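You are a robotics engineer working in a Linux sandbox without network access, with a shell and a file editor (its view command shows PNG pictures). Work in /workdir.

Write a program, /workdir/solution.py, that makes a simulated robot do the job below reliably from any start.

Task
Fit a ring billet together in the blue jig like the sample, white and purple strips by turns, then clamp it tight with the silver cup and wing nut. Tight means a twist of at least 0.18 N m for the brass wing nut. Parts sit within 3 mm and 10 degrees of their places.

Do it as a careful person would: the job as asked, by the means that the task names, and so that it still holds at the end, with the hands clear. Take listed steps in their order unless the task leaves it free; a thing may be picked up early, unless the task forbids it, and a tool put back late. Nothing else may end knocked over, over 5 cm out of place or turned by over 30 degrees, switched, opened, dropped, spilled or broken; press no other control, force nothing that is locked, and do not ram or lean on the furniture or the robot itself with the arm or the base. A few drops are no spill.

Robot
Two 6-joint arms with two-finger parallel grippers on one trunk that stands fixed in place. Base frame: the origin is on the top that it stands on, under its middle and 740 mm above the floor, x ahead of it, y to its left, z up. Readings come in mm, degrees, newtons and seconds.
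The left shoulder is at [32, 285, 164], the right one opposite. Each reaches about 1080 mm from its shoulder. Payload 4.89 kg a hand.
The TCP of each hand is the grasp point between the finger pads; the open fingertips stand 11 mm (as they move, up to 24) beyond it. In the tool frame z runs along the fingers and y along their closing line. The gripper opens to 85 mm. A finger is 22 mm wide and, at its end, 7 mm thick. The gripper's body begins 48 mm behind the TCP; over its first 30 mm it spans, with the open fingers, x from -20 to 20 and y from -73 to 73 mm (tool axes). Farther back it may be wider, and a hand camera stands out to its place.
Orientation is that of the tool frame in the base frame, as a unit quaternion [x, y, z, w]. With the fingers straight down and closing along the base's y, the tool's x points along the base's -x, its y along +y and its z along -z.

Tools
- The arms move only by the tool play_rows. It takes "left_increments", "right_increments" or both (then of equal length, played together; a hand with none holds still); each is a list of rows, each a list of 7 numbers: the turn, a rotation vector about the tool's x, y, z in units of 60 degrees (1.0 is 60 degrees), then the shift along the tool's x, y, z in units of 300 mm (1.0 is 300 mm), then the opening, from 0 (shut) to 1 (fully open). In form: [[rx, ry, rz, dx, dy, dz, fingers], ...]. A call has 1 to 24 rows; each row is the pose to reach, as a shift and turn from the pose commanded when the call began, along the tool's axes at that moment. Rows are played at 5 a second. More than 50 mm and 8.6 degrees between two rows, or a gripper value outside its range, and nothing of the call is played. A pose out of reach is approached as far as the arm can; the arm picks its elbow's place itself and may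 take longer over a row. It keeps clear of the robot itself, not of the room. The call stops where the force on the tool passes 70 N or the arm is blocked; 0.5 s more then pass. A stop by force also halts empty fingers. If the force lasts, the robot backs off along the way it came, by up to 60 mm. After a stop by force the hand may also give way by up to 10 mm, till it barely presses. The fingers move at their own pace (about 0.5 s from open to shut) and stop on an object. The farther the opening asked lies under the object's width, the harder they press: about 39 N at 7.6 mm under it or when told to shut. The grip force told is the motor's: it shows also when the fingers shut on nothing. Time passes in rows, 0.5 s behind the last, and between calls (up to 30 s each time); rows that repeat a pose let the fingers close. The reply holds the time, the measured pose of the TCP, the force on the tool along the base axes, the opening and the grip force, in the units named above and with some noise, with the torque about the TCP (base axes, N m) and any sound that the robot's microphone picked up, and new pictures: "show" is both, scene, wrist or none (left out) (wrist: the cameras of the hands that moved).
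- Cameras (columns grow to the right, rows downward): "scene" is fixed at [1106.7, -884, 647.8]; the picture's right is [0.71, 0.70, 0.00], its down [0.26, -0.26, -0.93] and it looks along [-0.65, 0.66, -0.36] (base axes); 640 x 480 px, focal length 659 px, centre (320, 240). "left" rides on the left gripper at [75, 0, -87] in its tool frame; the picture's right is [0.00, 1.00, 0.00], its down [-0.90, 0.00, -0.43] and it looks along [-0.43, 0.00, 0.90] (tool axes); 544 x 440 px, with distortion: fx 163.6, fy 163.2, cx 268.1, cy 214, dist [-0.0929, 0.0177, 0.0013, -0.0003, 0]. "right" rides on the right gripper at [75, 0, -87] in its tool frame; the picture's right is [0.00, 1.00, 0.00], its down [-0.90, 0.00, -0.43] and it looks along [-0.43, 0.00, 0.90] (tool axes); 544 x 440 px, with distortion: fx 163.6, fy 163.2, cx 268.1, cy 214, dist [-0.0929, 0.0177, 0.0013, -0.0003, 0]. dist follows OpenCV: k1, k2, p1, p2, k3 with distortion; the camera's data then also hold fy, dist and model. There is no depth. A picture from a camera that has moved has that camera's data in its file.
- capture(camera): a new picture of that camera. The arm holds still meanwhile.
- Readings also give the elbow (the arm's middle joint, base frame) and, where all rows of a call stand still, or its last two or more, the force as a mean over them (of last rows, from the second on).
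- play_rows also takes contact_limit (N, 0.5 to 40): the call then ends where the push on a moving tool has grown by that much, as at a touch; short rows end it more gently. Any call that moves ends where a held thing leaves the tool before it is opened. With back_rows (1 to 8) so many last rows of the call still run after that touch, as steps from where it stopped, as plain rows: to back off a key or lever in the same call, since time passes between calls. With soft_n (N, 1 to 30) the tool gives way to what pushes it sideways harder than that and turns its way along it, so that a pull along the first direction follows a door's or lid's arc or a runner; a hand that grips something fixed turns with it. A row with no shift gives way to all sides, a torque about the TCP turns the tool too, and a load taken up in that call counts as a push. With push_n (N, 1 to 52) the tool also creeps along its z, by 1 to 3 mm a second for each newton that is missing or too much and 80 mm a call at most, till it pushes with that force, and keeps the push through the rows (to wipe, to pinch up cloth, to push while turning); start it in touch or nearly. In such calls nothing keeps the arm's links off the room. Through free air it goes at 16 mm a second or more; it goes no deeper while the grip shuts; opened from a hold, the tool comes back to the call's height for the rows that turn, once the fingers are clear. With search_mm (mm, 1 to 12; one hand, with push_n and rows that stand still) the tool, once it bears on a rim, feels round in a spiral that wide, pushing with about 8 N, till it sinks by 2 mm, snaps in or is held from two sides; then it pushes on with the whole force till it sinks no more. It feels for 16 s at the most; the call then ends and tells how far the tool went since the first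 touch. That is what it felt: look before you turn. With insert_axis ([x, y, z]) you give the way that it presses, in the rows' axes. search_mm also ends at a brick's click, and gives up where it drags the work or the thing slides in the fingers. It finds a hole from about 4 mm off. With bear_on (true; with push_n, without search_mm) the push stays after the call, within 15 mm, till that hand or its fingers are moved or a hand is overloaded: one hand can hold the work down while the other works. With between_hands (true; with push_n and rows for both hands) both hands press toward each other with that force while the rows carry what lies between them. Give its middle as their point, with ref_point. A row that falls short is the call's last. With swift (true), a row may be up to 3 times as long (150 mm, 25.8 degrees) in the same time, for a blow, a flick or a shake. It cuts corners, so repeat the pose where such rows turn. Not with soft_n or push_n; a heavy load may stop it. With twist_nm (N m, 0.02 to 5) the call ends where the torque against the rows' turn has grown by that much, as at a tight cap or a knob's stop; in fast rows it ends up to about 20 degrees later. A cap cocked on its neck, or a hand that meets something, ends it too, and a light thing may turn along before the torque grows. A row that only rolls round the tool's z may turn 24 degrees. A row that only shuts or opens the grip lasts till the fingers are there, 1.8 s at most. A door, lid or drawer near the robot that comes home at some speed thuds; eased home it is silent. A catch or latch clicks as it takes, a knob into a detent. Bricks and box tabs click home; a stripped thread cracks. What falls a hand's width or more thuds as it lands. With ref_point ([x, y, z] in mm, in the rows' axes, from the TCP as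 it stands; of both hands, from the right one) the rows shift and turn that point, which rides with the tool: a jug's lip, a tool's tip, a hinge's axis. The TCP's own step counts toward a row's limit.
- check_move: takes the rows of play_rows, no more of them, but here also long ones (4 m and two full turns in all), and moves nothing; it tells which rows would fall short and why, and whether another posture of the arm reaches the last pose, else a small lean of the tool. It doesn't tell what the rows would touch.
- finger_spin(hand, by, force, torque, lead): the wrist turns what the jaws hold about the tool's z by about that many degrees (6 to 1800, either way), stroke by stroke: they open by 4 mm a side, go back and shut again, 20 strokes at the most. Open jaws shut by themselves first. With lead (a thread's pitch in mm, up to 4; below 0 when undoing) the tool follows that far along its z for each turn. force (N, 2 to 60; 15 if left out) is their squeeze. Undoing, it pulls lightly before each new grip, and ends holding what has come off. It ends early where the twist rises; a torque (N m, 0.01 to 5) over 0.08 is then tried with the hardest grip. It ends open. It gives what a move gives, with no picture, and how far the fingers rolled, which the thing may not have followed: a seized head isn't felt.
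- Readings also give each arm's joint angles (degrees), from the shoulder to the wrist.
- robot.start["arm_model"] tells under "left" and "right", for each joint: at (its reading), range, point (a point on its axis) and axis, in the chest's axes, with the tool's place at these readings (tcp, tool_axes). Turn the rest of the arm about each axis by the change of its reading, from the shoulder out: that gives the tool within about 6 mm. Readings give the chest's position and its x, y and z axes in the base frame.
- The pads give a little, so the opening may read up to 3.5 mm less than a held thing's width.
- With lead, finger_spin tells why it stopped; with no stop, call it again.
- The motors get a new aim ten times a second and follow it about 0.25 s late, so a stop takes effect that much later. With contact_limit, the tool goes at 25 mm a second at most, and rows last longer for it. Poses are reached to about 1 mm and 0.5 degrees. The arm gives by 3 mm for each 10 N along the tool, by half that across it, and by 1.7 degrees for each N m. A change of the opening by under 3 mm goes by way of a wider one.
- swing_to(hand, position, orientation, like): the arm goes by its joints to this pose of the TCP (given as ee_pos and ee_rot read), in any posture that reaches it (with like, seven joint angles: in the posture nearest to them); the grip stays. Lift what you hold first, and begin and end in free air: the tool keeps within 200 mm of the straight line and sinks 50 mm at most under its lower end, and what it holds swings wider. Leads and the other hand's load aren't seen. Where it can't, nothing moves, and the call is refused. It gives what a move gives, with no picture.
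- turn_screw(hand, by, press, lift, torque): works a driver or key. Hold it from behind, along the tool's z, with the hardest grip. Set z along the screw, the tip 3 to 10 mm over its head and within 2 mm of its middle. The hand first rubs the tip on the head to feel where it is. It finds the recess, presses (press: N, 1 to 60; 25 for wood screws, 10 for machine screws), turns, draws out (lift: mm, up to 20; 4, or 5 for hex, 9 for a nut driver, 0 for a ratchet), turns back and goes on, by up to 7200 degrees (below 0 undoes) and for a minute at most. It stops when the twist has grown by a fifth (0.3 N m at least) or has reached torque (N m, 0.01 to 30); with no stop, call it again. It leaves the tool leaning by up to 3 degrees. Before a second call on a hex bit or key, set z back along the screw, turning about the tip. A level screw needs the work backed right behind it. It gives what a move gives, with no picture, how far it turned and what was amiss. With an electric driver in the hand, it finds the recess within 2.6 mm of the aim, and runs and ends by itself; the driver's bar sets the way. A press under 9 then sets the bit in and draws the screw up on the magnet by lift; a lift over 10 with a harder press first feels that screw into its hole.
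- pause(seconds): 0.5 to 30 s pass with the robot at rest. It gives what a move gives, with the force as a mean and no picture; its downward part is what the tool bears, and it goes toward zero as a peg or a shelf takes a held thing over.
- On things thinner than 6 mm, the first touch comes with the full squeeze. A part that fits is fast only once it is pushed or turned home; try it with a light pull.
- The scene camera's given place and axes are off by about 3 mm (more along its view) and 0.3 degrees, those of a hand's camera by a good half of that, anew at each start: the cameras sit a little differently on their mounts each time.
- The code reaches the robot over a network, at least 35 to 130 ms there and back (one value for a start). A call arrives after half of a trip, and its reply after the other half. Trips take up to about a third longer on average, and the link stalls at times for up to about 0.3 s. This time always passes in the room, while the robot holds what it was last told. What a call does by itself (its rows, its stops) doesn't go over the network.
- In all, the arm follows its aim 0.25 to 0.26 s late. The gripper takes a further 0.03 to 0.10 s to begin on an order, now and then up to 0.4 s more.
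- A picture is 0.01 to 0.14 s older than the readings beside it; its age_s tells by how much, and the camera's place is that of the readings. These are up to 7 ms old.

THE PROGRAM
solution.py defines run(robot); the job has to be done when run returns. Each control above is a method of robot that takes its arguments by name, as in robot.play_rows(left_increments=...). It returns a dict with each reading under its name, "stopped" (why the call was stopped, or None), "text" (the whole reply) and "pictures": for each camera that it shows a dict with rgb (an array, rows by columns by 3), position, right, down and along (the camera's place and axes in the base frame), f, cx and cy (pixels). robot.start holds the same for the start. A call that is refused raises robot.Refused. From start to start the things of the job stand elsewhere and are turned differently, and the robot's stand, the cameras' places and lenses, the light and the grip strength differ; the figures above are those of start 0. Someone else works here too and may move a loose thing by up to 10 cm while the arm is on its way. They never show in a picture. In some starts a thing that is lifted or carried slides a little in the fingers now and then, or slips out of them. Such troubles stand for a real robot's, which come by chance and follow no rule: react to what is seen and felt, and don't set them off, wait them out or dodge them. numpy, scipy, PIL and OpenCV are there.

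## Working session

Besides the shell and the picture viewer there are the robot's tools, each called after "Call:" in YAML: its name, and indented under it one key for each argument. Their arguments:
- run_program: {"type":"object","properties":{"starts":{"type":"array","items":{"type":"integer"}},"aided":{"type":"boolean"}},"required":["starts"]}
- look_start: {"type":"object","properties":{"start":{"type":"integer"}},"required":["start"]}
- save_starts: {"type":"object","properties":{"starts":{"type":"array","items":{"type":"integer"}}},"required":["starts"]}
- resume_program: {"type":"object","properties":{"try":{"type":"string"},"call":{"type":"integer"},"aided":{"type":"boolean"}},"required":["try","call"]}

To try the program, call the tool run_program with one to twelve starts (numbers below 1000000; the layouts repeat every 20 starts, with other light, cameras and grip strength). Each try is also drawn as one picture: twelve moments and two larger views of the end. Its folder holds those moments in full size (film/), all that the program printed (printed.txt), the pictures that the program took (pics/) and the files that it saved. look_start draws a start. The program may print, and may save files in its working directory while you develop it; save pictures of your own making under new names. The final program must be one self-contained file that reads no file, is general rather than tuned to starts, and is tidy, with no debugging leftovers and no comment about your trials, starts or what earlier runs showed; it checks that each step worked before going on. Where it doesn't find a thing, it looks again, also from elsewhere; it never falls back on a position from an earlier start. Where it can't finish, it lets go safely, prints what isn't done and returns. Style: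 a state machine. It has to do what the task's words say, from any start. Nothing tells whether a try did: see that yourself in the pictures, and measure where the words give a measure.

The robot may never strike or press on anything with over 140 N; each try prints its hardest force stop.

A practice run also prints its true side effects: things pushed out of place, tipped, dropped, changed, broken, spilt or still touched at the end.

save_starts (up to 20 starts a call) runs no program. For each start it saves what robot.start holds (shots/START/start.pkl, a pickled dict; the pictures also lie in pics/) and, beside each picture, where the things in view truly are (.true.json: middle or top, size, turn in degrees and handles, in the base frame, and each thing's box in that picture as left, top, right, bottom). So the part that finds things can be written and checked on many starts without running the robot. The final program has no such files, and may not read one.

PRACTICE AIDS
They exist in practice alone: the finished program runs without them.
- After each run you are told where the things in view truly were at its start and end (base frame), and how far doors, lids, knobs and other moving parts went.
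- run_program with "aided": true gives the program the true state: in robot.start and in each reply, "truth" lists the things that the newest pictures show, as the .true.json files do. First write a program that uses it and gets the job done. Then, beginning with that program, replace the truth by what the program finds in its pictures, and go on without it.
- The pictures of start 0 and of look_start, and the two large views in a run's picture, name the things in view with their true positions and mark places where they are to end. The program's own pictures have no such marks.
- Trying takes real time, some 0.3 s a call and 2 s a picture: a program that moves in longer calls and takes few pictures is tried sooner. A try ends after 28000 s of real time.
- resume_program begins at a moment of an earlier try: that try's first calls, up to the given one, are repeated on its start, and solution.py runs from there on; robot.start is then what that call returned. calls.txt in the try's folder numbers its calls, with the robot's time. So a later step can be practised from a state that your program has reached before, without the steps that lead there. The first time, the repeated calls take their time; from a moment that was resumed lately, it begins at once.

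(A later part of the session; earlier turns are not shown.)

```bash
cd /workdir && ls && ls src dev runs | head -100 && wc -l src/* && cat mk.sh
```

```text
dev
mk.sh
pics
runs
shots
solution.py
src
start0
v
dev:
base.py
cal_004_start1_left.pkl
cal_004_start1_right.pkl
cal_004_start4_left.pkl
cal_004_start4_right.pkl
e1.py
e2.py
e3.py
e4.py
e5.py
e6.py
e7.py
e8.py
ed.py
hook.py
lg.sh
lib.py
lib0.py
poses.pkl
replay.py
sheet0.py
show.py
t1.py
t10.py
t11.py
t12.py
t13.py
t2.py
t3.py
t4.py
t5.py
t6.py
t7.py
t8.py
t9.py

runs:
002_start1
003_start1
004_start1
004_start4
005_start1
006_start1
007_start1
008_start1
009_start23
009_start25
009_start28
009_start34
009_start36
009_start39
010_start1
011_start40
011_start41
011_start42
011_start45
012_start41
012_start42
012_start45
012_start47

src:
a_head.py
b_shape.py
c_things.py
d_see.py
e_bench.py
f_arm.py
g_plan.py
h_job.py
   98 src/a_head.py
  105 src/b_shape.py
  174 src/c_things.py
  369 src/d_see.py
  152 src/e_bench.py
  135 src/f_arm.py
  193 src/g_plan.py
  438 src/h_job.py
 1664 total
#!/bin/bash
# mk.sh [dev [extra.py]] : build solution.py
cd /workdir; cat src/*.py > solution.py
[ "$1" = dev ] && cat dev/hook.py $2 >> solution.py
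python3 -m py_compile solution.py && wc -l solution.py; rm -rf __pycache__
```

```bash
cd /workdir && cat src/h_job.py
```

```text
# ---------------------------------------------------------------------------------------------
# The job, as a state machine: each state is a method of Job that returns the next state.
# ---------------------------------------------------------------------------------------------

TWIST_NEEDED, TWIST_WANTED = 0.18, 0.30  # N m
WING_ROOM = 52.0                         # an opening at which the fingers pass round the nut's wings
MOST_SETBACKS = 10
SURVEY_STATIONS = ((365, 185, 303), (440, 300, 240), (420, 30, 240), (300, -120, 240))
CALIBRATION_STATIONS = ((-75, 45, 0), (-10, 90, 25), (10, -40, -15), (75, 45, 0), (40, 90, 15), (-40, 90, 15))


class State(Enum):
    CALIBRATE = auto()
    SURVEY = auto()
    CHOOSE = auto()
    FIND = auto()
    PICK = auto()
    PUT_DOWN = auto()
    REVIEW_JIG = auto()
    AIM = auto()
    INSERT = auto()
    CHECK = auto()
    PRESS = auto()
    START_NUT = auto()
    SCREW = auto()
    TIGHTEN = auto()
    INSPECT = auto()
    WITHDRAW = auto()
    END = auto()


class Blocked(Exception):
    """An arm did not get where it was sent."""


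class Dropped(Exception):
    """The held part has left the fingers."""


class Job:
    def __init__(self, robot):
        self.link, self.bench = Link(robot), Bench()
        self.arms = [Arm(self.link, name) for name in HANDS]
        self.planner = Planner(self.bench, self.arms)
        pictures = robot.start["pictures"]
        self.cameras = {arm.name: Camera(pictures[arm.name], arm.tool) for arm in self.arms}
        self.cameras["scene"] = Camera(pictures["scene"], np.eye(4))
        self.arm, self.part = self.arms[0], self.bench.core
        self.grasp = self.goal = self.doubted = None
        self.views, self.first_views = [], []
        self.surveys = self.misses = 0
        self.twist = 0.0

    def run(self):
        state = State.CALIBRATE
        while state is not State.END:
            try:
                state = getattr(self, state.name.lower())()
            except Dropped:
                state = self.lost("it slipped out of the fingers", strayed=True)
            except (Blocked, self.link.robot.Refused) as trouble:
                remedy = State.PUT_DOWN if self.holding() else state if state is State.CALIBRATE else State.SURVEY
                state = State.END if state is State.WITHDRAW else self.setback(f"a move failed ({trouble})", remedy)
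        undone = [f"a {part.kind.name} is not in place" for part in self.bench.parts if not part.fitted]
        undone += ["the wing nut is not tight"] * (self.twist < TWIST_NEEDED)
        print("Not done: " + "; ".join(undone) if undone else f"Done: billet clamped with {self.twist:.2f} N m")

    # Helpers ---------------------------------------------------------------------------------

    def setback(self, what, remedy):
        print(f"{self.part.kind.name}: {what}")
        self.part.setbacks += 1
        return remedy if self.part.setbacks <= MOST_SETBACKS else State.WITHDRAW

    def go(self, arm, tool):
        """Park the other arm and take this one to the pose."""
        for each, target in [(other, other.parked) for other in self.arms if other is not arm] + [(arm, tool)]:
            stopped = each.travel(target)
            self.mind_load()
            if distance(each.tool, target) > 10 or turn_between(each.tool, target) > 5:
                self.planner.shunned.append((each, target))
                raise Blocked(stopped or f"the {each.name} arm fell short")
        self.arm = arm

    def holding(self):
        return any(arm.load for arm in self.arms)

    def mind_load(self):
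        if self.holding() and self.grasp.arm.width < 2.5:
            self.grasp.arm.load = []
            raise Dropped

    def look(self, arm=None):
        """A view from the arm's camera, or else from the scene camera."""
        name, carrier = (arm.name, arm.tool) if arm else ("scene", np.eye(4))
        hands = [each.shoulder_body(each.tool) for each in self.arms]
        hands += ([(finger_shape(round(arm.width)), arm.tool)] if arm
                  else [(hand_shape(round(each.width)), each.tool) for each in self.arms])
        return View(self.link.picture(name), self.cameras[name], carrier, hands, self.bench.floor_under)

    def look_closely(self, spot):
        """Take views of a spot from two sides with a free hand, and from the scene camera."""
        self.views = []
        for aside in (50, -50):
            viewpoint = self.planner.viewpoint(spot, (170, 200, 240, 300), aside, [arm for arm in self.arms if not arm.load])
            if viewpoint:
                self.go(*viewpoint)
                self.views.append(self.look(self.arm))
        self.views.append(self.look())

    def look_at_jig(self):
        """Bring the poses of the jig and of the billet in it up to date; False if they are not in sight."""
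        bench = self.bench
        for _ in range(2):
            before = bench.jig
            self.look_closely(apply(before, CORE_TOP * Z))
            if bench.follow_jig(self.views) and distance(before, bench.jig) < 10:
                if bench.core.fitted and self.part in bench.strips:
                    bench.follow_billet(self.views)
                return True
        return False

    def let_go(self, opening):
        self.arm.grip(opening)
        self.arm.load = []
        self.arm.move(self.arm.tool @ shift(z=-APPROACH), step=15.0)

    def lost(self, what, strayed=False):
        part = self.part
        part.pose, part.racked, part.fitted, part.strayed = None, False, False, part.strayed or strayed
        return self.setback(what, State.SURVEY)

    def look_from(self, arm, tool):
        """The view from the arm at this pose; with the arm parked, the scene camera's."""
        self.go(arm, tool)
        return self.look(None if tool is arm.parked else arm)

    def take_stock(self, views):
        """Find the strips in the rack and every part whose place is unknown."""
        self.bench.read_rack(views)
        for part in self.bench.parts:
            if part.pose is None:
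                part.pose, *part.leads = self.bench.search(part, views) or [None]

    # States ----------------------------------------------------------------------------------

    def calibrate(self):
        """Find the board and the jig, and calibrate the cameras by looking at them from several sides."""
        bench, stations, views = self.bench, [], []

        def visit(arm, tool):
            stations.append((arm, tool))
            views.append(self.look_from(arm, tool))

        ahead, outward, height = SURVEY_STATIONS[self.part.setbacks % 3]
        for arm in self.arms:
            visit(arm, shift(ahead, -arm.inward * outward, height) @ DOWN)
            bench.board, bench.jig = find_board(views), find_jig(views)
            if bench.board is None or bench.jig is None:
                return self.setback("the board and the jig are not in sight", State.CALIBRATE)
            facing = pose_of(bench.jig[:3, 3]) @ turn(Z, heading(bench.jig[:3, 3] - arm.shoulder) / 2)
            tools = [facing @ turn(Z, yaw) @ shift(beyond, 0, 160) @ turn(Y, pitch) @ DOWN
                     for yaw, beyond, pitch in CALIBRATION_STATIONS]
            for tool in [tool for tool in tools if self.planner.reaches(arm, tool)][:4]:
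                visit(arm, tool)
        visit(self.arm, self.arm.parked)
        bench.board, bench.jig = calibrate(views, bench.board, bench.jig)
        if min(support(JIG, bench.jig, [view], [(BOARD, bench.board)]) for view in views) < SURE:
            return self.setback("the pictures disagree about the jig", State.CALIBRATE)
        self.first_views = list(zip(stations, views))
        self.take_stock(views)
        return State.CHOOSE

    def survey(self):
        """Look over the bench again from the first places, to see what has changed, and from new ones."""
        bench, part = self.bench, self.part
        views = []
        for station, before in self.first_views:
            station[0].opening = 85.0
            views.append(self.look_from(*station))
            views[-1].before = before
        bench.compared = views.copy()
        self.surveys += 1
        ahead, outward, height = SURVEY_STATIONS[self.surveys % len(SURVEY_STATIONS)]
        for arm in [] if part.strayed else self.arms:
            tool = shift(ahead, -arm.inward * outward, height) @ DOWN
            if self.planner.reaches(arm, tool):
                views.append(self.look_from(arm, tool))
        if not bench.follow_jig(views):
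            return self.setback("the jig is not in sight", State.SURVEY)
        if part.strayed and bench.find_in_jig(part, views)[0] > 1.2 * SURE:
            return State.CHECK
        self.take_stock(views)
        return State.CHOOSE

    def choose(self):
        """Take up the next part: the core, white and purple strips by turns, the cup, the nut."""
        part = next((part for part in self.bench.parts if not part.fitted), None)
        if part is None:
            return State.INSPECT
        if part is not self.part:
            self.part, self.surveys, self.misses = part, 0, 0
        return State.PICK if part.racked else State.FIND

    def find(self):
        """Look closely where the part seems to be, and then at the other places where it may be."""
        bench, part, sightings = self.bench, self.part, [(0, None)]
        while part.pose is not None and sightings[-1][0] < SURE and len(sightings) < 4:
            spot = apply(part.pose, part.kind.shape.middle)
            self.look_closely(spot)
            sightings.append(bench.locate(part, spot, self.views, tries=8))
            if sightings[-1][0] < SURE and not part.strayed:
                part.leads = [*bench.search(part, self.views)[:1], *part.leads] if len(sightings) == 2 else part.leads
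            part.pose, *part.leads = part.leads or [None]
        score, part.pose = max(sightings, key=lambda entry: entry[0])
        return State.PICK if score > (0.6 * SURE if part.strayed else SURE) else self.lost("not found")

    def pick(self):
        part, shape = self.part, self.part.kind.shape
        plan = next(filter(None, (self.planner.grasp(part, lays) for lays in (None, *part.kind.lays))), None)
        if plan is None:
            return self.lost("no room to grasp it")
        self.grasp, part.pose = plan
        arm, on_part, bodies = self.grasp.arm, inverse(self.grasp.held), self.bench.bodies(part)
        arm.opening = self.grasp.opening
        tool = part.pose @ on_part
        self.go(arm, tool @ shift(z=-APPROACH))

        seen_twice = self.doubted is not None and np.linalg.norm(self.doubted - apply(part.pose, shape.middle)) < 3
        if not part.racked and not seen_twice:
            score, pose = locate_near(part.kind, part.pose, [self.look(arm), self.look()], bodies)
            if score < SURE * 0.6 or distance(pose, part.pose) > 3:
                self.doubted = apply(part.pose, shape.middle)
                return self.setback("it is no longer there", State.FIND)
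        self.doubted = None

        arm.settle(tool @ shift(z=-30), slack=1.0)
        if arm.feel(tool, step=4.0) and distance(arm.tool, tool) > 4:
            self.let_go(arm.opening)
            return self.lost("the fingers met something on the way to it")
        arm.grip(0.0)
        if arm.width < 2.5 or abs(arm.width - self.grasp.width) > (8 if self.grasp.lays else 4):
            self.let_go(self.grasp.opening)
            return self.lost("the grasp missed")

        error = inverse(arm.tool) @ tool
        self.grasp.held = shift(error[0, 3], 0, error[2, 3]) @ turn(Y, turn_of(error)[1]) @ self.grasp.held
        arm.load, part.pose, part.racked, part.strayed = [(shape, self.grasp.held)], None, False, False
        arm.move(shift(z=30) @ arm.tool, step=10.0)
        self.mind_load()
        return State.PUT_DOWN if self.grasp.lays else State.AIM

    def put_down(self):
        """Put the held part on a free spot, upright if it can stand, to be grasped anew."""
        arm, part = self.grasp.arm, self.part
        for self.grasp.lays in part.kind.lays:
            plan = self.planner.release(part, self.grasp, arm.posture(arm.tool)[5])
            if plan:
                break
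        else:
            return self.setback("no room to put it down", State.WITHDRAW)
        goal = plan[1][0]
        tool = goal @ inverse(self.grasp.held)
        self.go(arm, shift(z=20) @ tool)
        arm.feel(shift(z=-1) @ tool, step=2.0, force=3.0)
        self.let_go(self.grasp.width + RELEASE_GAP)
        part.pose = goal
        return self.setback("put down for a better grasp", State.FIND)

    def review_jig(self):
        """With a part in one hand, have the other look where its seat is now."""
        return State.AIM if self.look_at_jig() else self.setback("the jig is not in sight", State.PUT_DOWN)

    def aim(self):
        """Carry the part over the jig, and see how it lies in the fingers."""
        arm, part, grasp, bench = self.grasp.arm, self.part, self.grasp, self.bench
        for looks in range(4):
            plan = self.planner.release(part, grasp, arm.posture(arm.tool)[5])
            if plan is None:
                break
            seat, lift = plan[1]
            self.goal = shift(z=lift) @ seat
            hover = shift(z=TRAVEL_HEIGHT - seat[2, 3]) @ seat @ inverse(grasp.held)
            if looks and distance(arm.tool, hover) < 15 and turn_between(arm.tool, hover) < 8:
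                return State.INSERT

            shown = []
            for tool in self.planner.side_shows(arm, hover, self.cameras["scene"].mount[:3, 3]) + [hover]:
                self.go(arm, tool)
                shown.append((arm.tool, self.look()))
            views = [view.carried(arm.tool @ inverse(tool), part.kind.tint) for tool, view in shown] + [self.look(arm)]
            score, pose = locate_held(part.kind, arm.tool @ grasp.held, arm.tool, views)
            if score > SURE / 2:
                grasp.held = inverse(arm.tool) @ pose
                arm.load = [(part.kind.shape, grasp.held)]
            if not bench.jig_is_there(views[-2:]):
                return self.setback("the jig has moved", State.REVIEW_JIG)
        return State.PUT_DOWN

    def insert(self):
        """Lower the part into its seat by touch."""
        arm, kind, held, bench = self.arm, self.part.kind, self.grasp.held, self.bench

        def tool_for(height):
            return shift(z=height - bench.height(self.goal)) @ self.goal @ inverse(held)

        arm.settle(tool_for(STUD_TOP + 10), slack=1.0)
        self.mind_load()
        if not arm.feel(tool_for(kind.entry + 3), step=4.0):
            arm.settle(tool_for(kind.entry + 3))
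            arm.feel(tool_for(bench.height(self.goal)), step=2.0 if kind is WING_NUT else 3.0)
        entered = bench.height(arm.tool @ held) < kind.entry - 3
        self.mind_load()
        if not entered and (self.misses or kind is not WING_NUT):
            arm.play([arm.tool] * 2, push_n=8, search_mm=2 + min(self.misses, 2), insert_axis=(-arm.tool[2, :3]).tolist())
            entered = bench.height(arm.tool @ held) < kind.entry - 3
            self.mind_load()
        if kind is WING_NUT:
            return State.START_NUT
        if not entered:
            self.misses += 1
            return self.setback("it missed its seat", State.REVIEW_JIG)
        self.let_go(self.grasp.width + RELEASE_GAP)
        return State.CHECK

    def check(self):
        """See whether the part sits home in the jig."""
        part, bench = self.part, self.bench
        part.pose = None
        if not self.look_at_jig():
            return self.lost("the jig is not in sight")
        score, part.pose = bench.find_in_jig(part, self.views)
        if score < SURE * 0.6:
            return self.lost("it is not in the jig", strayed=True)
        if part is bench.nut:
            return State.SCREW
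        if bench.height(part.pose) > part.kind.seat + 2.5:
            return self.setback("it stands proud", State.PRESS)
        part.pose[2, 3] = bench.jig[2, 3] + part.kind.seat
        part.fitted = True
        print(f"{part.kind.name}: in place")
        return State.CHOOSE

    def press(self):
        """Push a part that stands proud home with the fingertips."""
        arm, part = self.arm, self.part
        opening, top = (0 if part in self.bench.strips else 14), part.kind.shape.corners[:, 2].max()
        outward = unit((part.pose - self.bench.jig)[:3, 3] * (1, 1, 0)) * (opening == 0)
        spot = part.pose[:3, 3] + 5 * outward + (top + fingertip(opening)) * Z
        tool = min((pose_of(spot) @ turn(Z, heading(outward) + yaw) @ DOWN for yaw in (0, 180)),
                   key=lambda tool: abs(arm.posture(tool)[5]))
        home = shift(z=part.kind.seat - self.bench.height(part.pose)) @ tool
        arm.opening = opening
        self.go(arm, shift(z=15) @ tool)
        arm.settle(shift(z=8) @ tool)
        arm.feel(shift(z=-2) @ home, force=12.0)
        part.fitted = abs(arm.tool[2, 3] - home[2, 3]) < 2.5
        self.let_go(opening)
        if not part.fitted:
            return State.CHECK
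        part.pose[2, 3] = self.bench.jig[2, 3] + part.kind.seat
        return State.CHOOSE

    def start_nut(self):
        """Turn the nut under a light push till it sinks onto the stud."""
        arm, nut, bench = self.arm, self.part, self.bench
        arm.play([about(bench.jig, -angle) @ arm.tool for angle in range(8, 185, 8)], push_n=4, twist_nm=0.25)
        pose = arm.tool @ self.grasp.held
        self.mind_load()
        if bench.height(pose) > STUD_TOP - 3:
            self.misses += 1
            arm.feel(shift(z=10) @ arm.tool)
            return self.setback("it did not take the thread", State.AIM)
        self.let_go(WING_ROOM)
        return State.CHECK

    def grip_nut(self):
        """Take hold of the nut's hub with the wrist wound back; returns whether the hub is in the fingers."""
        arm, nut, jig = self.arm, self.part, self.bench.jig
        height = max(self.bench.height(nut.pose), NUT_SEAT) + 3.5 + fingertip(16)
        tool = pose_of(jig[:3, 3] + height * Z) @ turn(Z, heading(nut.pose[:, 0])) @ DOWN
        roll = wrap(arm.posture(tool)[5] - (ROLL_LIMIT - 90), 180) + ROLL_LIMIT - 90
        arm.roll(roll - arm.posture(arm.tool)[5])
        tool = about(jig, roll - arm.posture(tool)[5]) @ tool
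        if distance(arm.tool, tool) > 5:
            arm.feel(tool, step=5.0)
        arm.settle(tool)
        arm.grip(0.0)
        return abs(arm.width - 16) < 3

    def screw(self):
        """Give the nut half a turn."""
        arm, nut, bench = self.arm, self.part, self.bench
        if not self.grip_nut() or bench.height(nut.pose) < NUT_SEAT - 3:
            self.let_go(WING_ROOM)
            return self.setback("it does not run down as it should", State.CHECK)
        before = arm.posture(arm.tool)[5]
        stopped = arm.roll(-180, push_n=4, twist_nm=0.2)
        turned = before - arm.posture(arm.tool)[5]
        nut.pose = shift(z=-THREAD_PITCH * turned / 360) @ about(bench.jig, -turned) @ nut.pose
        if stopped:
            return State.TIGHTEN
        arm.grip(WING_ROOM)
        return State.SCREW

    def tighten(self):
        """Turn on in small steps, reading the steady twist after each."""
        arm, nut, twists = self.arm, self.part, []
        while arm.posture(arm.tool)[5] > 5 - ROLL_LIMIT:
            arm.play([arm.tool @ turn(Z, 5)] * 5)
            nut.pose = about(self.bench.jig, -5) @ nut.pose
            twists.append(arm.reading("wrist_torque")[2])
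            if twists[-1] >= TWIST_WANTED or sum(twist > TWIST_NEEDED + 0.05 for twist in twists) >= 4:
                self.twist, nut.fitted = twists[-1], True
                self.let_go(WING_ROOM)
                return State.INSPECT
        self.let_go(WING_ROOM)
        return self.setback("not tight at the end of the stroke", State.CHECK)

    def inspect(self):
        """See that the nut is tight down on the cup, not jammed above it."""
        nut = self.bench.nut
        self.look_at_jig()
        score, nut.pose = self.bench.find_in_jig(nut, self.views)
        nut.fitted = score > SURE * 0.6 and abs(self.bench.height(nut.pose) - NUT_SEAT) < 3
        return State.WITHDRAW

    def withdraw(self):
        """Put down what is still held, and take both hands clear."""
        if self.holding():
            self.put_down()
        for arm in sorted(self.arms, key=lambda arm: arm is not self.arm):
            arm.travel(arm.parked)
        return State.END


def run(robot):
    Job(robot).run()
```

```bash
cd /workdir && cat src/a_head.py src/b_shape.py src/c_things.py
```

```text
"""Fit a ring billet together in its jig and clamp it with the cup and the wing nut.

Every part is found by fitting a model of its edges to camera pictures.  Lengths are in mm, angles
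in degrees, and a pose is a 4 x 4 matrix in the base frame unless its name says otherwise.
"""
from copy import copy
from dataclasses import dataclass
from enum import Enum, auto
from functools import cached_property, lru_cache
from itertools import product
from typing import Callable

import cv2
import numpy as np
from scipy import ndimage
from scipy.spatial import ConvexHull
from scipy.spatial.transform import Rotation

X, Y, Z = np.eye(3)
HANDS = ("left", "right")
SURE = 0.2  # the likeness from which a thing counts as seen


# ---------------------------------------------------------------------------------------------
# Poses
# ---------------------------------------------------------------------------------------------

def pose_of(position=(0, 0, 0), axes=np.eye(3)):
    pose = np.eye(4)
    pose[:3, :3], pose[:3, 3] = axes, position
    return pose


def shift(x=0.0, y=0.0, z=0.0):
    return pose_of((x, y, z))


def turn(axis, angle=1.0):
    return pose_of(axes=cv2.Rodrigues(np.radians(np.asarray(axis, float) * angle))[0])


def inverse(pose):
    return pose_of(-pose[:3, :3].T @ pose[:3, 3], pose[:3, :3].T)


def apply(pose, points):
    return np.asarray(points, float) @ pose[:3, :3].T + pose[:3, 3]


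def nudge(pose, step):
    """The pose shifted by step[:3] and turned by step[3:], both along its own axes."""
    return pose @ pose_of(step[:3]) @ turn(step[3:])


def turn_of(pose):
    return Rotation.from_matrix(pose[:3, :3]).as_rotvec(degrees=True)


def unit(vectors):
    return vectors / (np.linalg.norm(vectors, axis=-1, keepdims=True) + 1e-12)


def angle_between(a, b):
    return float(np.degrees(np.arccos(np.clip(unit(a) @ unit(b), -1, 1))))


def tilt_of(pose):
    return angle_between(pose[:3, 2], Z)


def heading(vector):
    return float(np.degrees(np.arctan2(vector[1], vector[0])))


def wrap(angle, period=360.0):
    return (angle + period / 2) % period - period / 2


def distance(a, b):
    return float(np.linalg.norm(a[:3, 3] - b[:3, 3]))


def turn_between(a, b):
    return float(np.linalg.norm(turn_of(inverse(a) @ b)))


def about(pivot, angle):
    """The motion that turns things round the pivot's z."""
    return pivot @ turn(Z, angle) @ inverse(pivot)


def line(start, end, step, turn_step=8.0):
    """Evenly spaced poses on the straight way from start (left out) to end."""
    way = inverse(start) @ end
    count = int(np.ceil(max(distance(start, end) / step, turn_between(start, end) / turn_step, 1)))
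    return [nudge(start, np.r_[way[:3, 3], turn_of(way)] * (i + 1) / count) for i in range(count)]


# ---------------------------------------------------------------------------------------------
# Shapes
# ---------------------------------------------------------------------------------------------

def box(xs, ys, zs):
    return np.array(list(product(xs, ys, zs)), float)


def circle(radius, z, sides=32):
    angles = np.arange(sides) * 2 * np.pi / sides
    return np.c_[radius * np.cos(angles), radius * np.sin(angles), np.full(sides, z)]


def lathe(*profile, sides=32):
    return np.vstack([circle(radius, z, sides) for radius, z in profile])


class Shape:
    """A union of convex solids, with rings (radius, z, facing) marked on its end faces."""

    def __init__(self, solids, rings=(), spacing=1.5):
        self.solids, self.rings, self.spacing = solids, rings, spacing
        self.hulls = [ConvexHull(corners) for corners in solids]
        planes = [np.unique(hull.equations.round(6), axis=0) for hull in self.hulls]
        self.planes = np.vstack(planes)
        self.firsts = np.cumsum([0] + [len(p) for p in planes[:-1]])
        self.corners = np.vstack(solids)
        self.middle = (self.corners.min(0) + self.corners.max(0)) / 2
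        self.radius = np.linalg.norm(self.corners - self.middle, axis=1).max()

    @cached_property
    def edges(self):
        """Points along all edges, with their direction and the normals of the two faces there."""
        lines = []
        for hull in self.hulls:
            for face, k in product(range(len(hull.simplices)), range(3)):
                other = hull.neighbors[face, k]
                one, two = hull.equations[[face, other], :3]
                if other > face and one @ two < 0.9999:
                    lines.append((*hull.points[np.delete(hull.simplices[face], k)], one, two))
        for radius, z, facing in self.rings:
            rim = circle(radius, z, max(16, int(2 * np.pi * radius / self.spacing)))
            lines += [(a, b, facing * Z, 0 * Z) for a, b in zip(rim, np.roll(rim, 1, 0))]
        samples = []
        for a, b, one, two in lines:
            count = max(1, round(np.linalg.norm(b - a) / self.spacing))
            samples += [(a + (b - a) * (i + 0.5) / count, unit(b - a), one, two) for i in range(count)]
        points, along, one, two = np.array(samples).transpose(1, 0, 2)
        exposed = self.gap(points + 0.2 * unit(one + two)) > 0.03
        return points[exposed], along[exposed], one[exposed], two[exposed]

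    @cached_property
    def inside(self):
        """Some points spread through the shape."""
        points = np.random.default_rng(0).uniform(self.corners.min(0), self.corners.max(0), (1500, 3))
        return points[self.gap(points) < -0.3][:200]

    def gap(self, points):
        """A lower bound of the points' distance from the shape; negative inside."""
        heights = points @ self.planes[:, :3].T + self.planes[:, 3]
        return np.maximum.reduceat(heights, self.firsts, axis=1).min(1)

    def hides(self, points, eye, grow=-0.1):
        """Whether the shape lies between each point and the eye."""
        heights = points @ self.planes[:, :3].T + self.planes[:, 3] - grow
        slopes = (eye - points) @ self.planes[:, :3].T + 1e-9
        cuts = -heights / slopes
        enter = np.maximum.reduceat(np.where(slopes < 0, cuts, 0), self.firsts, axis=1)
        leave = np.minimum.reduceat(np.where(slopes > 0, cuts, 1), self.firsts, axis=1)
        return (np.maximum(enter, 0) < np.minimum(leave, 1)).any(1)

    def outline(self, eye):
        """Points and directions of the edges seen from the eye: silhouettes and sharp creases."""
        points, along, one, two = self.edges
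        sight = eye - points
        front_one, front_two = (one * sight).sum(1) > 0, (two * sight).sum(1) > 0
        drawn = (front_one != front_two) | (front_one & ((one * two).sum(1) < 0.5))
        points, along = points[drawn], along[drawn]
        seen = ~self.hides(points, eye)
        return points[seen], along[seen]

    def bottom(self, pose):
        return float(apply(pose, self.corners)[:, 2].min())


def clearance(shape, pose, bodies, enough=10.0):
    """The gap between the shape and the bench or the nearest of the bodies, each a (shape, pose)."""
    corners = apply(pose, shape.corners)
    low, high = corners.min(0) - enough, corners.max(0) + enough
    gap = min(corners[:, 2].min(), enough)
    for body, place in bodies:
        points = apply(place, body.edges[0])
        if gap < -enough or (points.min(0) > high).any() or (points.max(0) < low).any():
            continue
        points = points[((points > low) & (points < high)).all(1)]
        gap = min(gap, body.gap(apply(inverse(place), corners)).min(),
                  shape.gap(apply(inverse(pose), points[::len(points) // 400 + 1])).min(initial=enough))
    return gap


def within(points, span, margin=0.0):
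    lows, highs = np.transpose(span)
    return ((points[..., :2] > lows - margin) & (points[..., :2] < highs + margin)).all(-1)


# ---------------------------------------------------------------------------------------------
# The things of the job.  A part's origin is the middle of its foot, and its z is its axis.
# ---------------------------------------------------------------------------------------------

# In the board's frame:
BOARD_TOP, RACK_TOP = 9.0, 31.0
BOARD_SPAN, RACK_SPAN = ((-85, 85), (-240, 240)), ((-52, 42), (-228, -92))
BENCH_SPAN = ((-330, 212), (-560, 520))
ROOM_CORNER = (-582, -680)  # the wall behind the bench and the shelf to its right
RACK_HOLES = list(product((22, -32), (-115, -160, -205)))
SAMPLE_PLACE = (-50, 200, BOARD_TOP)

# Above the jig's foot:
DISC_TOP, COLLAR_TOP, CORE_TOP, CUP_SEAT, NUT_SEAT, STUD_TOP = 16.0, 46.0, 76.0, 82.0, 97.0, 110.0

DISC_RADIUS, SLOT_RADIUS, CORE_LENGTH, STRIP_LENGTH, THREAD_PITCH = 58.0, 14.4, 60.0, 74.0, 1.25

WING = np.array([(r, y, z) for r, z in ((7, 3.8), (19.5, 9.2), (20.7, 18), (19, 20), (13, 20), (7, 11.5))
                 for y in (-1.7, 1.7)])
TOOTH = np.array([(x, side * y, z) for x, y in ((10.1, 0.9), (17.3, 5.0), (17.9, 1.7))
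                  for side in (-1, 1) for z in (0.4, CORE_LENGTH - 0.4)])

BOARD = Shape([box(*BOARD_SPAN, (0, BOARD_TOP)), box(*RACK_SPAN, (BOARD_TOP, RACK_TOP))], spacing=5)
MAST = Shape([lathe((54, 0), (54, 85), sides=12), box((-115, 80), (-28, 28), (80, 110)),
              np.vstack([box((x - 20, x + 20), (-20, 20), [z]) for x, z in ((-10, 100), (-120, 600))])], spacing=10)
SAMPLE = Shape([lathe((19, 0), (19, STRIP_LENGTH), sides=16)], spacing=5)
JIG = Shape([lathe((56.5, 0), (DISC_RADIUS, 1.5), (DISC_RADIUS, DISC_TOP - 1.5), (56.5, DISC_TOP), sides=64),
             lathe((24, DISC_TOP), (24, COLLAR_TOP), sides=40),
             lathe((5, DISC_TOP), (5, CORE_TOP), sides=16),
             lathe((3.9, CORE_TOP), (3.9, STUD_TOP - 0.8), (3.1, STUD_TOP), sides=16)], spacing=3)
DISC = Shape([lathe((DISC_RADIUS, 0), (DISC_RADIUS, DISC_TOP), sides=24)], spacing=5)
POST = Shape([lathe((radius, DISC_TOP), (radius, top), sides=16)
              for radius, top in ((24.2, COLLAR_TOP), (4.1, STUD_TOP))], spacing=5)
CORE = Shape([lathe((10.3, 0), (10.3, CORE_LENGTH), sides=36)]
             + [apply(turn(Z, angle), TOOTH) for angle in range(30, 360, 60)],
             rings=[(5.8, 0, -1), (5.8, CORE_LENGTH, 1)], spacing=2)
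STRIP = Shape([box((-3.8, 3.8), (-3.8, 3.8), (0, STRIP_LENGTH))])
CUP = Shape([lathe((23.8, 0), (23.8, 14), (22.8, 15), sides=48)],
            rings=[(4.6, 15, 1), (22.8, 15, 1), (19.5, 0, -1)])
NUT = Shape([lathe((8, 0), (8, 12)), WING, WING * (-1, 1, 1)], rings=[(4.3, 0, -1), (4.3, 12, 1)])


def ramp(values, zero, one):
    return np.clip((values - zero) / (one - zero), 0, 1)


# A tint tells from 0 to 1 how well each pixel of a view suits a material.
def blue(view):
    return ramp(view.cool - view.red, 0.45, 0.62)


def plywood(view):
    return ramp(view.red, 0.02, -0.1) * ramp(view.cool, 0.3, 0.2) * ramp(view.light, -0.1, 0.15)


def black(view):
    sheen = ramp(view.light, 0.2, -0.2) * ramp(view.cool - view.red, 0.2, 0.4)
    return view.odd * np.maximum(ramp(view.light, -0.6, -1.0), sheen)


def silver(view):
    return view.odd * ramp(view.cool, 0.06, 0.2) * ramp(view.red, -0.02, -0.12) * ramp(view.light, -1.0, -0.6)


def brass(view):
    glint = ramp(view.red, -0.03, -0.12) * ramp(view.cool - 0.2 * view.light, 0.2, 0.1)
    return view.odd * np.maximum(ramp(view.cool, 0.03, -0.1), glint) * ramp(view.light, -1.5, -1.0)


def purple(view):
    return view.odd * ramp(view.cool + view.red, 0.3, 0.55) * ramp(view.red, -0.1, 0.05)


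def white(view):
    pale = ramp(view.red + 0.3 * np.minimum(view.light, 0), 0.06, -0.02)  # shaded sides look warmer
    return view.odd * pale * ramp(view.cool, 0.3, 0.2) * ramp(view.light, -1.3, -0.9)


def spun(lies, period, step):
    return [turn(Z, angle) @ lie for lie in lies for angle in range(0, period, step)]


def across(radius, z, step):
    """Pairs of opposite points round a part's axis."""
    return [apply(spin, [(0, -radius, z), (0, radius, z)]) for spin in spun(UPRIGHT, 180, step)]


@dataclass(eq=False)
class Kind:
    name: str
    shape: Shape
    tint: Callable
    rests: list    # the ways in which it can lie
    pinches: list  # pairs of points at which the pads can hold it to fit it
    lays: list     # groups of ways in which it can be put down for a new grasp, the most useful first
    ends: list     # the turns end for end that leave it as it was
    entry: float   # its foot's height over the jig's foot where it meets the work
    seat: float    # that height once it is home
    fall: float    # how far it may be left to slide home by itself


def tipped(tilts, step):
    return [turn(X, tilt) @ spin for tilt in tilts for spin in spun(UPRIGHT, 360, step)]


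def strip_kind(name, tint):
    return Kind(name, STRIP, tint,
                rests=(spun(UPRIGHT, 90, 15) + spun([turn(X, 90)], 180, 4)
                       + spun([turn(X, tilt) for tilt in (82, 73, 62, 48, 30, 15)], 360, 6)),
                pinches=across(3.8, STRIP_LENGTH - 11, 90), lays=[tipped([90], 90)],
                ends=UPRIGHT + [shift(z=STRIP_LENGTH) @ turn(X, 180)], entry=CORE_TOP, seat=DISC_TOP, fall=30)


UPRIGHT = [np.eye(4)]
WHITE_STRIP, PURPLE_STRIP = strip_kind("white strip", white), strip_kind("purple strip", purple)
BLACK_CORE = Kind("core", CORE, black,
                  rests=spun(UPRIGHT, 60, 10) + spun([turn(Y, 90)], 180, 6) + spun([turn(Y, 76), turn(Y, 55)], 360, 12),
                  pinches=across(17.5, CORE_LENGTH - 14, 30), lays=[UPRIGHT, tipped([90], 30)],
                  ends=UPRIGHT + [shift(z=CORE_LENGTH) @ turn(X, 180)], entry=STUD_TOP, seat=DISC_TOP, fall=14)
SILVER_CUP = Kind("cup", CUP, silver,
                  rests=(UPRIGHT + [turn(X, 180)] + spun([turn(X, tilt) for tilt in (20, 40, 140, 160)], 360, 30)
                         + spun([turn(X, tilt) for tilt in (70, 90, 110)], 360, 12)),
                  pinches=across(23.8, 11.5, 15), lays=[UPRIGHT + tipped([30, 52], 15), tipped([90], 15), [turn(X, 180)]],
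                  ends=UPRIGHT, entry=STUD_TOP - 8, seat=CUP_SEAT, fall=4)
WING_NUT = Kind("wing nut", NUT, brass,
                rests=(spun(UPRIGHT, 180, 10) + spun([turn(axis, 17) for axis in (X, Y, X + Y, X - Y)], 360, 12)
                       + spun([turn(X, 128)] + [turn(X, 90) @ turn(Z, roll) for roll in (-18, 18)], 360, 10)),
                pinches=across(8, 10.5, 180), lays=[UPRIGHT + tipped([12, 22], 45), tipped([90], 180)],
                ends=UPRIGHT, entry=STUD_TOP, seat=STUD_TOP - 5, fall=1)


@dataclass(eq=False)
class Part:
    kind: Kind
    pose: np.ndarray = None     # None while its place is unknown
    racked: bool = False
    fitted: bool = False
    strayed: bool = False       # whether it left the fingers unbidden
    leads: tuple = ()           # further poses at which it may be
    setbacks: int = 0


def fingertip(opening):
    """How far the fingertips stand beyond the TCP; they swing on links 57 mm long."""
    return float(np.sqrt(57.15 ** 2 - (opening / 2 - 5.6) ** 2) - 32.75)


def finger_solids(opening, margin=0.0):
    """The pads, the fingers' backs, their linkages and the palm, in the tool frame."""
    half, tip = opening / 2, fingertip(opening)
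    pad = np.vstack([box((-x, x), (half, half + 7 + margin), [tip - back])
                     for x, back in ((7, 0), (9.8, 1.2), (11, 4), (11, 38))])
    back = box((-7.5, 7.5), (half + 6, half + 13 + margin), (tip - 38, tip - 7 + margin))
    linkage = np.vstack([box((-14, 14), (half, half + 18), [tip - 38]),
                         box((-19, 19), (half + 1, half + 32), [tip - 47]),
                         box((-20, 20), (5, 70), [-80]),
                         box((-15, 15), [66 + half / 5], [-55])]) + (0, margin, 2 * margin)
    return ([solid * (1, side, 1) for solid in (pad, back, linkage) for side in (-1, 1)]
            + [np.vstack([box((-20, 20), (-20, 20), [-48]), box((-20, 20), (-42, 42), (-78, -100))])])


@lru_cache(maxsize=None)
def finger_shape(opening):
    return Shape(finger_solids(opening))


@lru_cache(maxsize=None)
def hand_shape(*openings):
    """The room that the hand needs at these openings, with its camera and its wrist."""
    return Shape([solid for opening in openings for solid in finger_solids(opening, margin=1.2)]
                 + [box((0, 104), (-22, 22), (-129, -78)), box((-62, 0), (-28, 28), (-125, -79)),
                    lathe((44, -92), (44, -290), sides=12)])
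```

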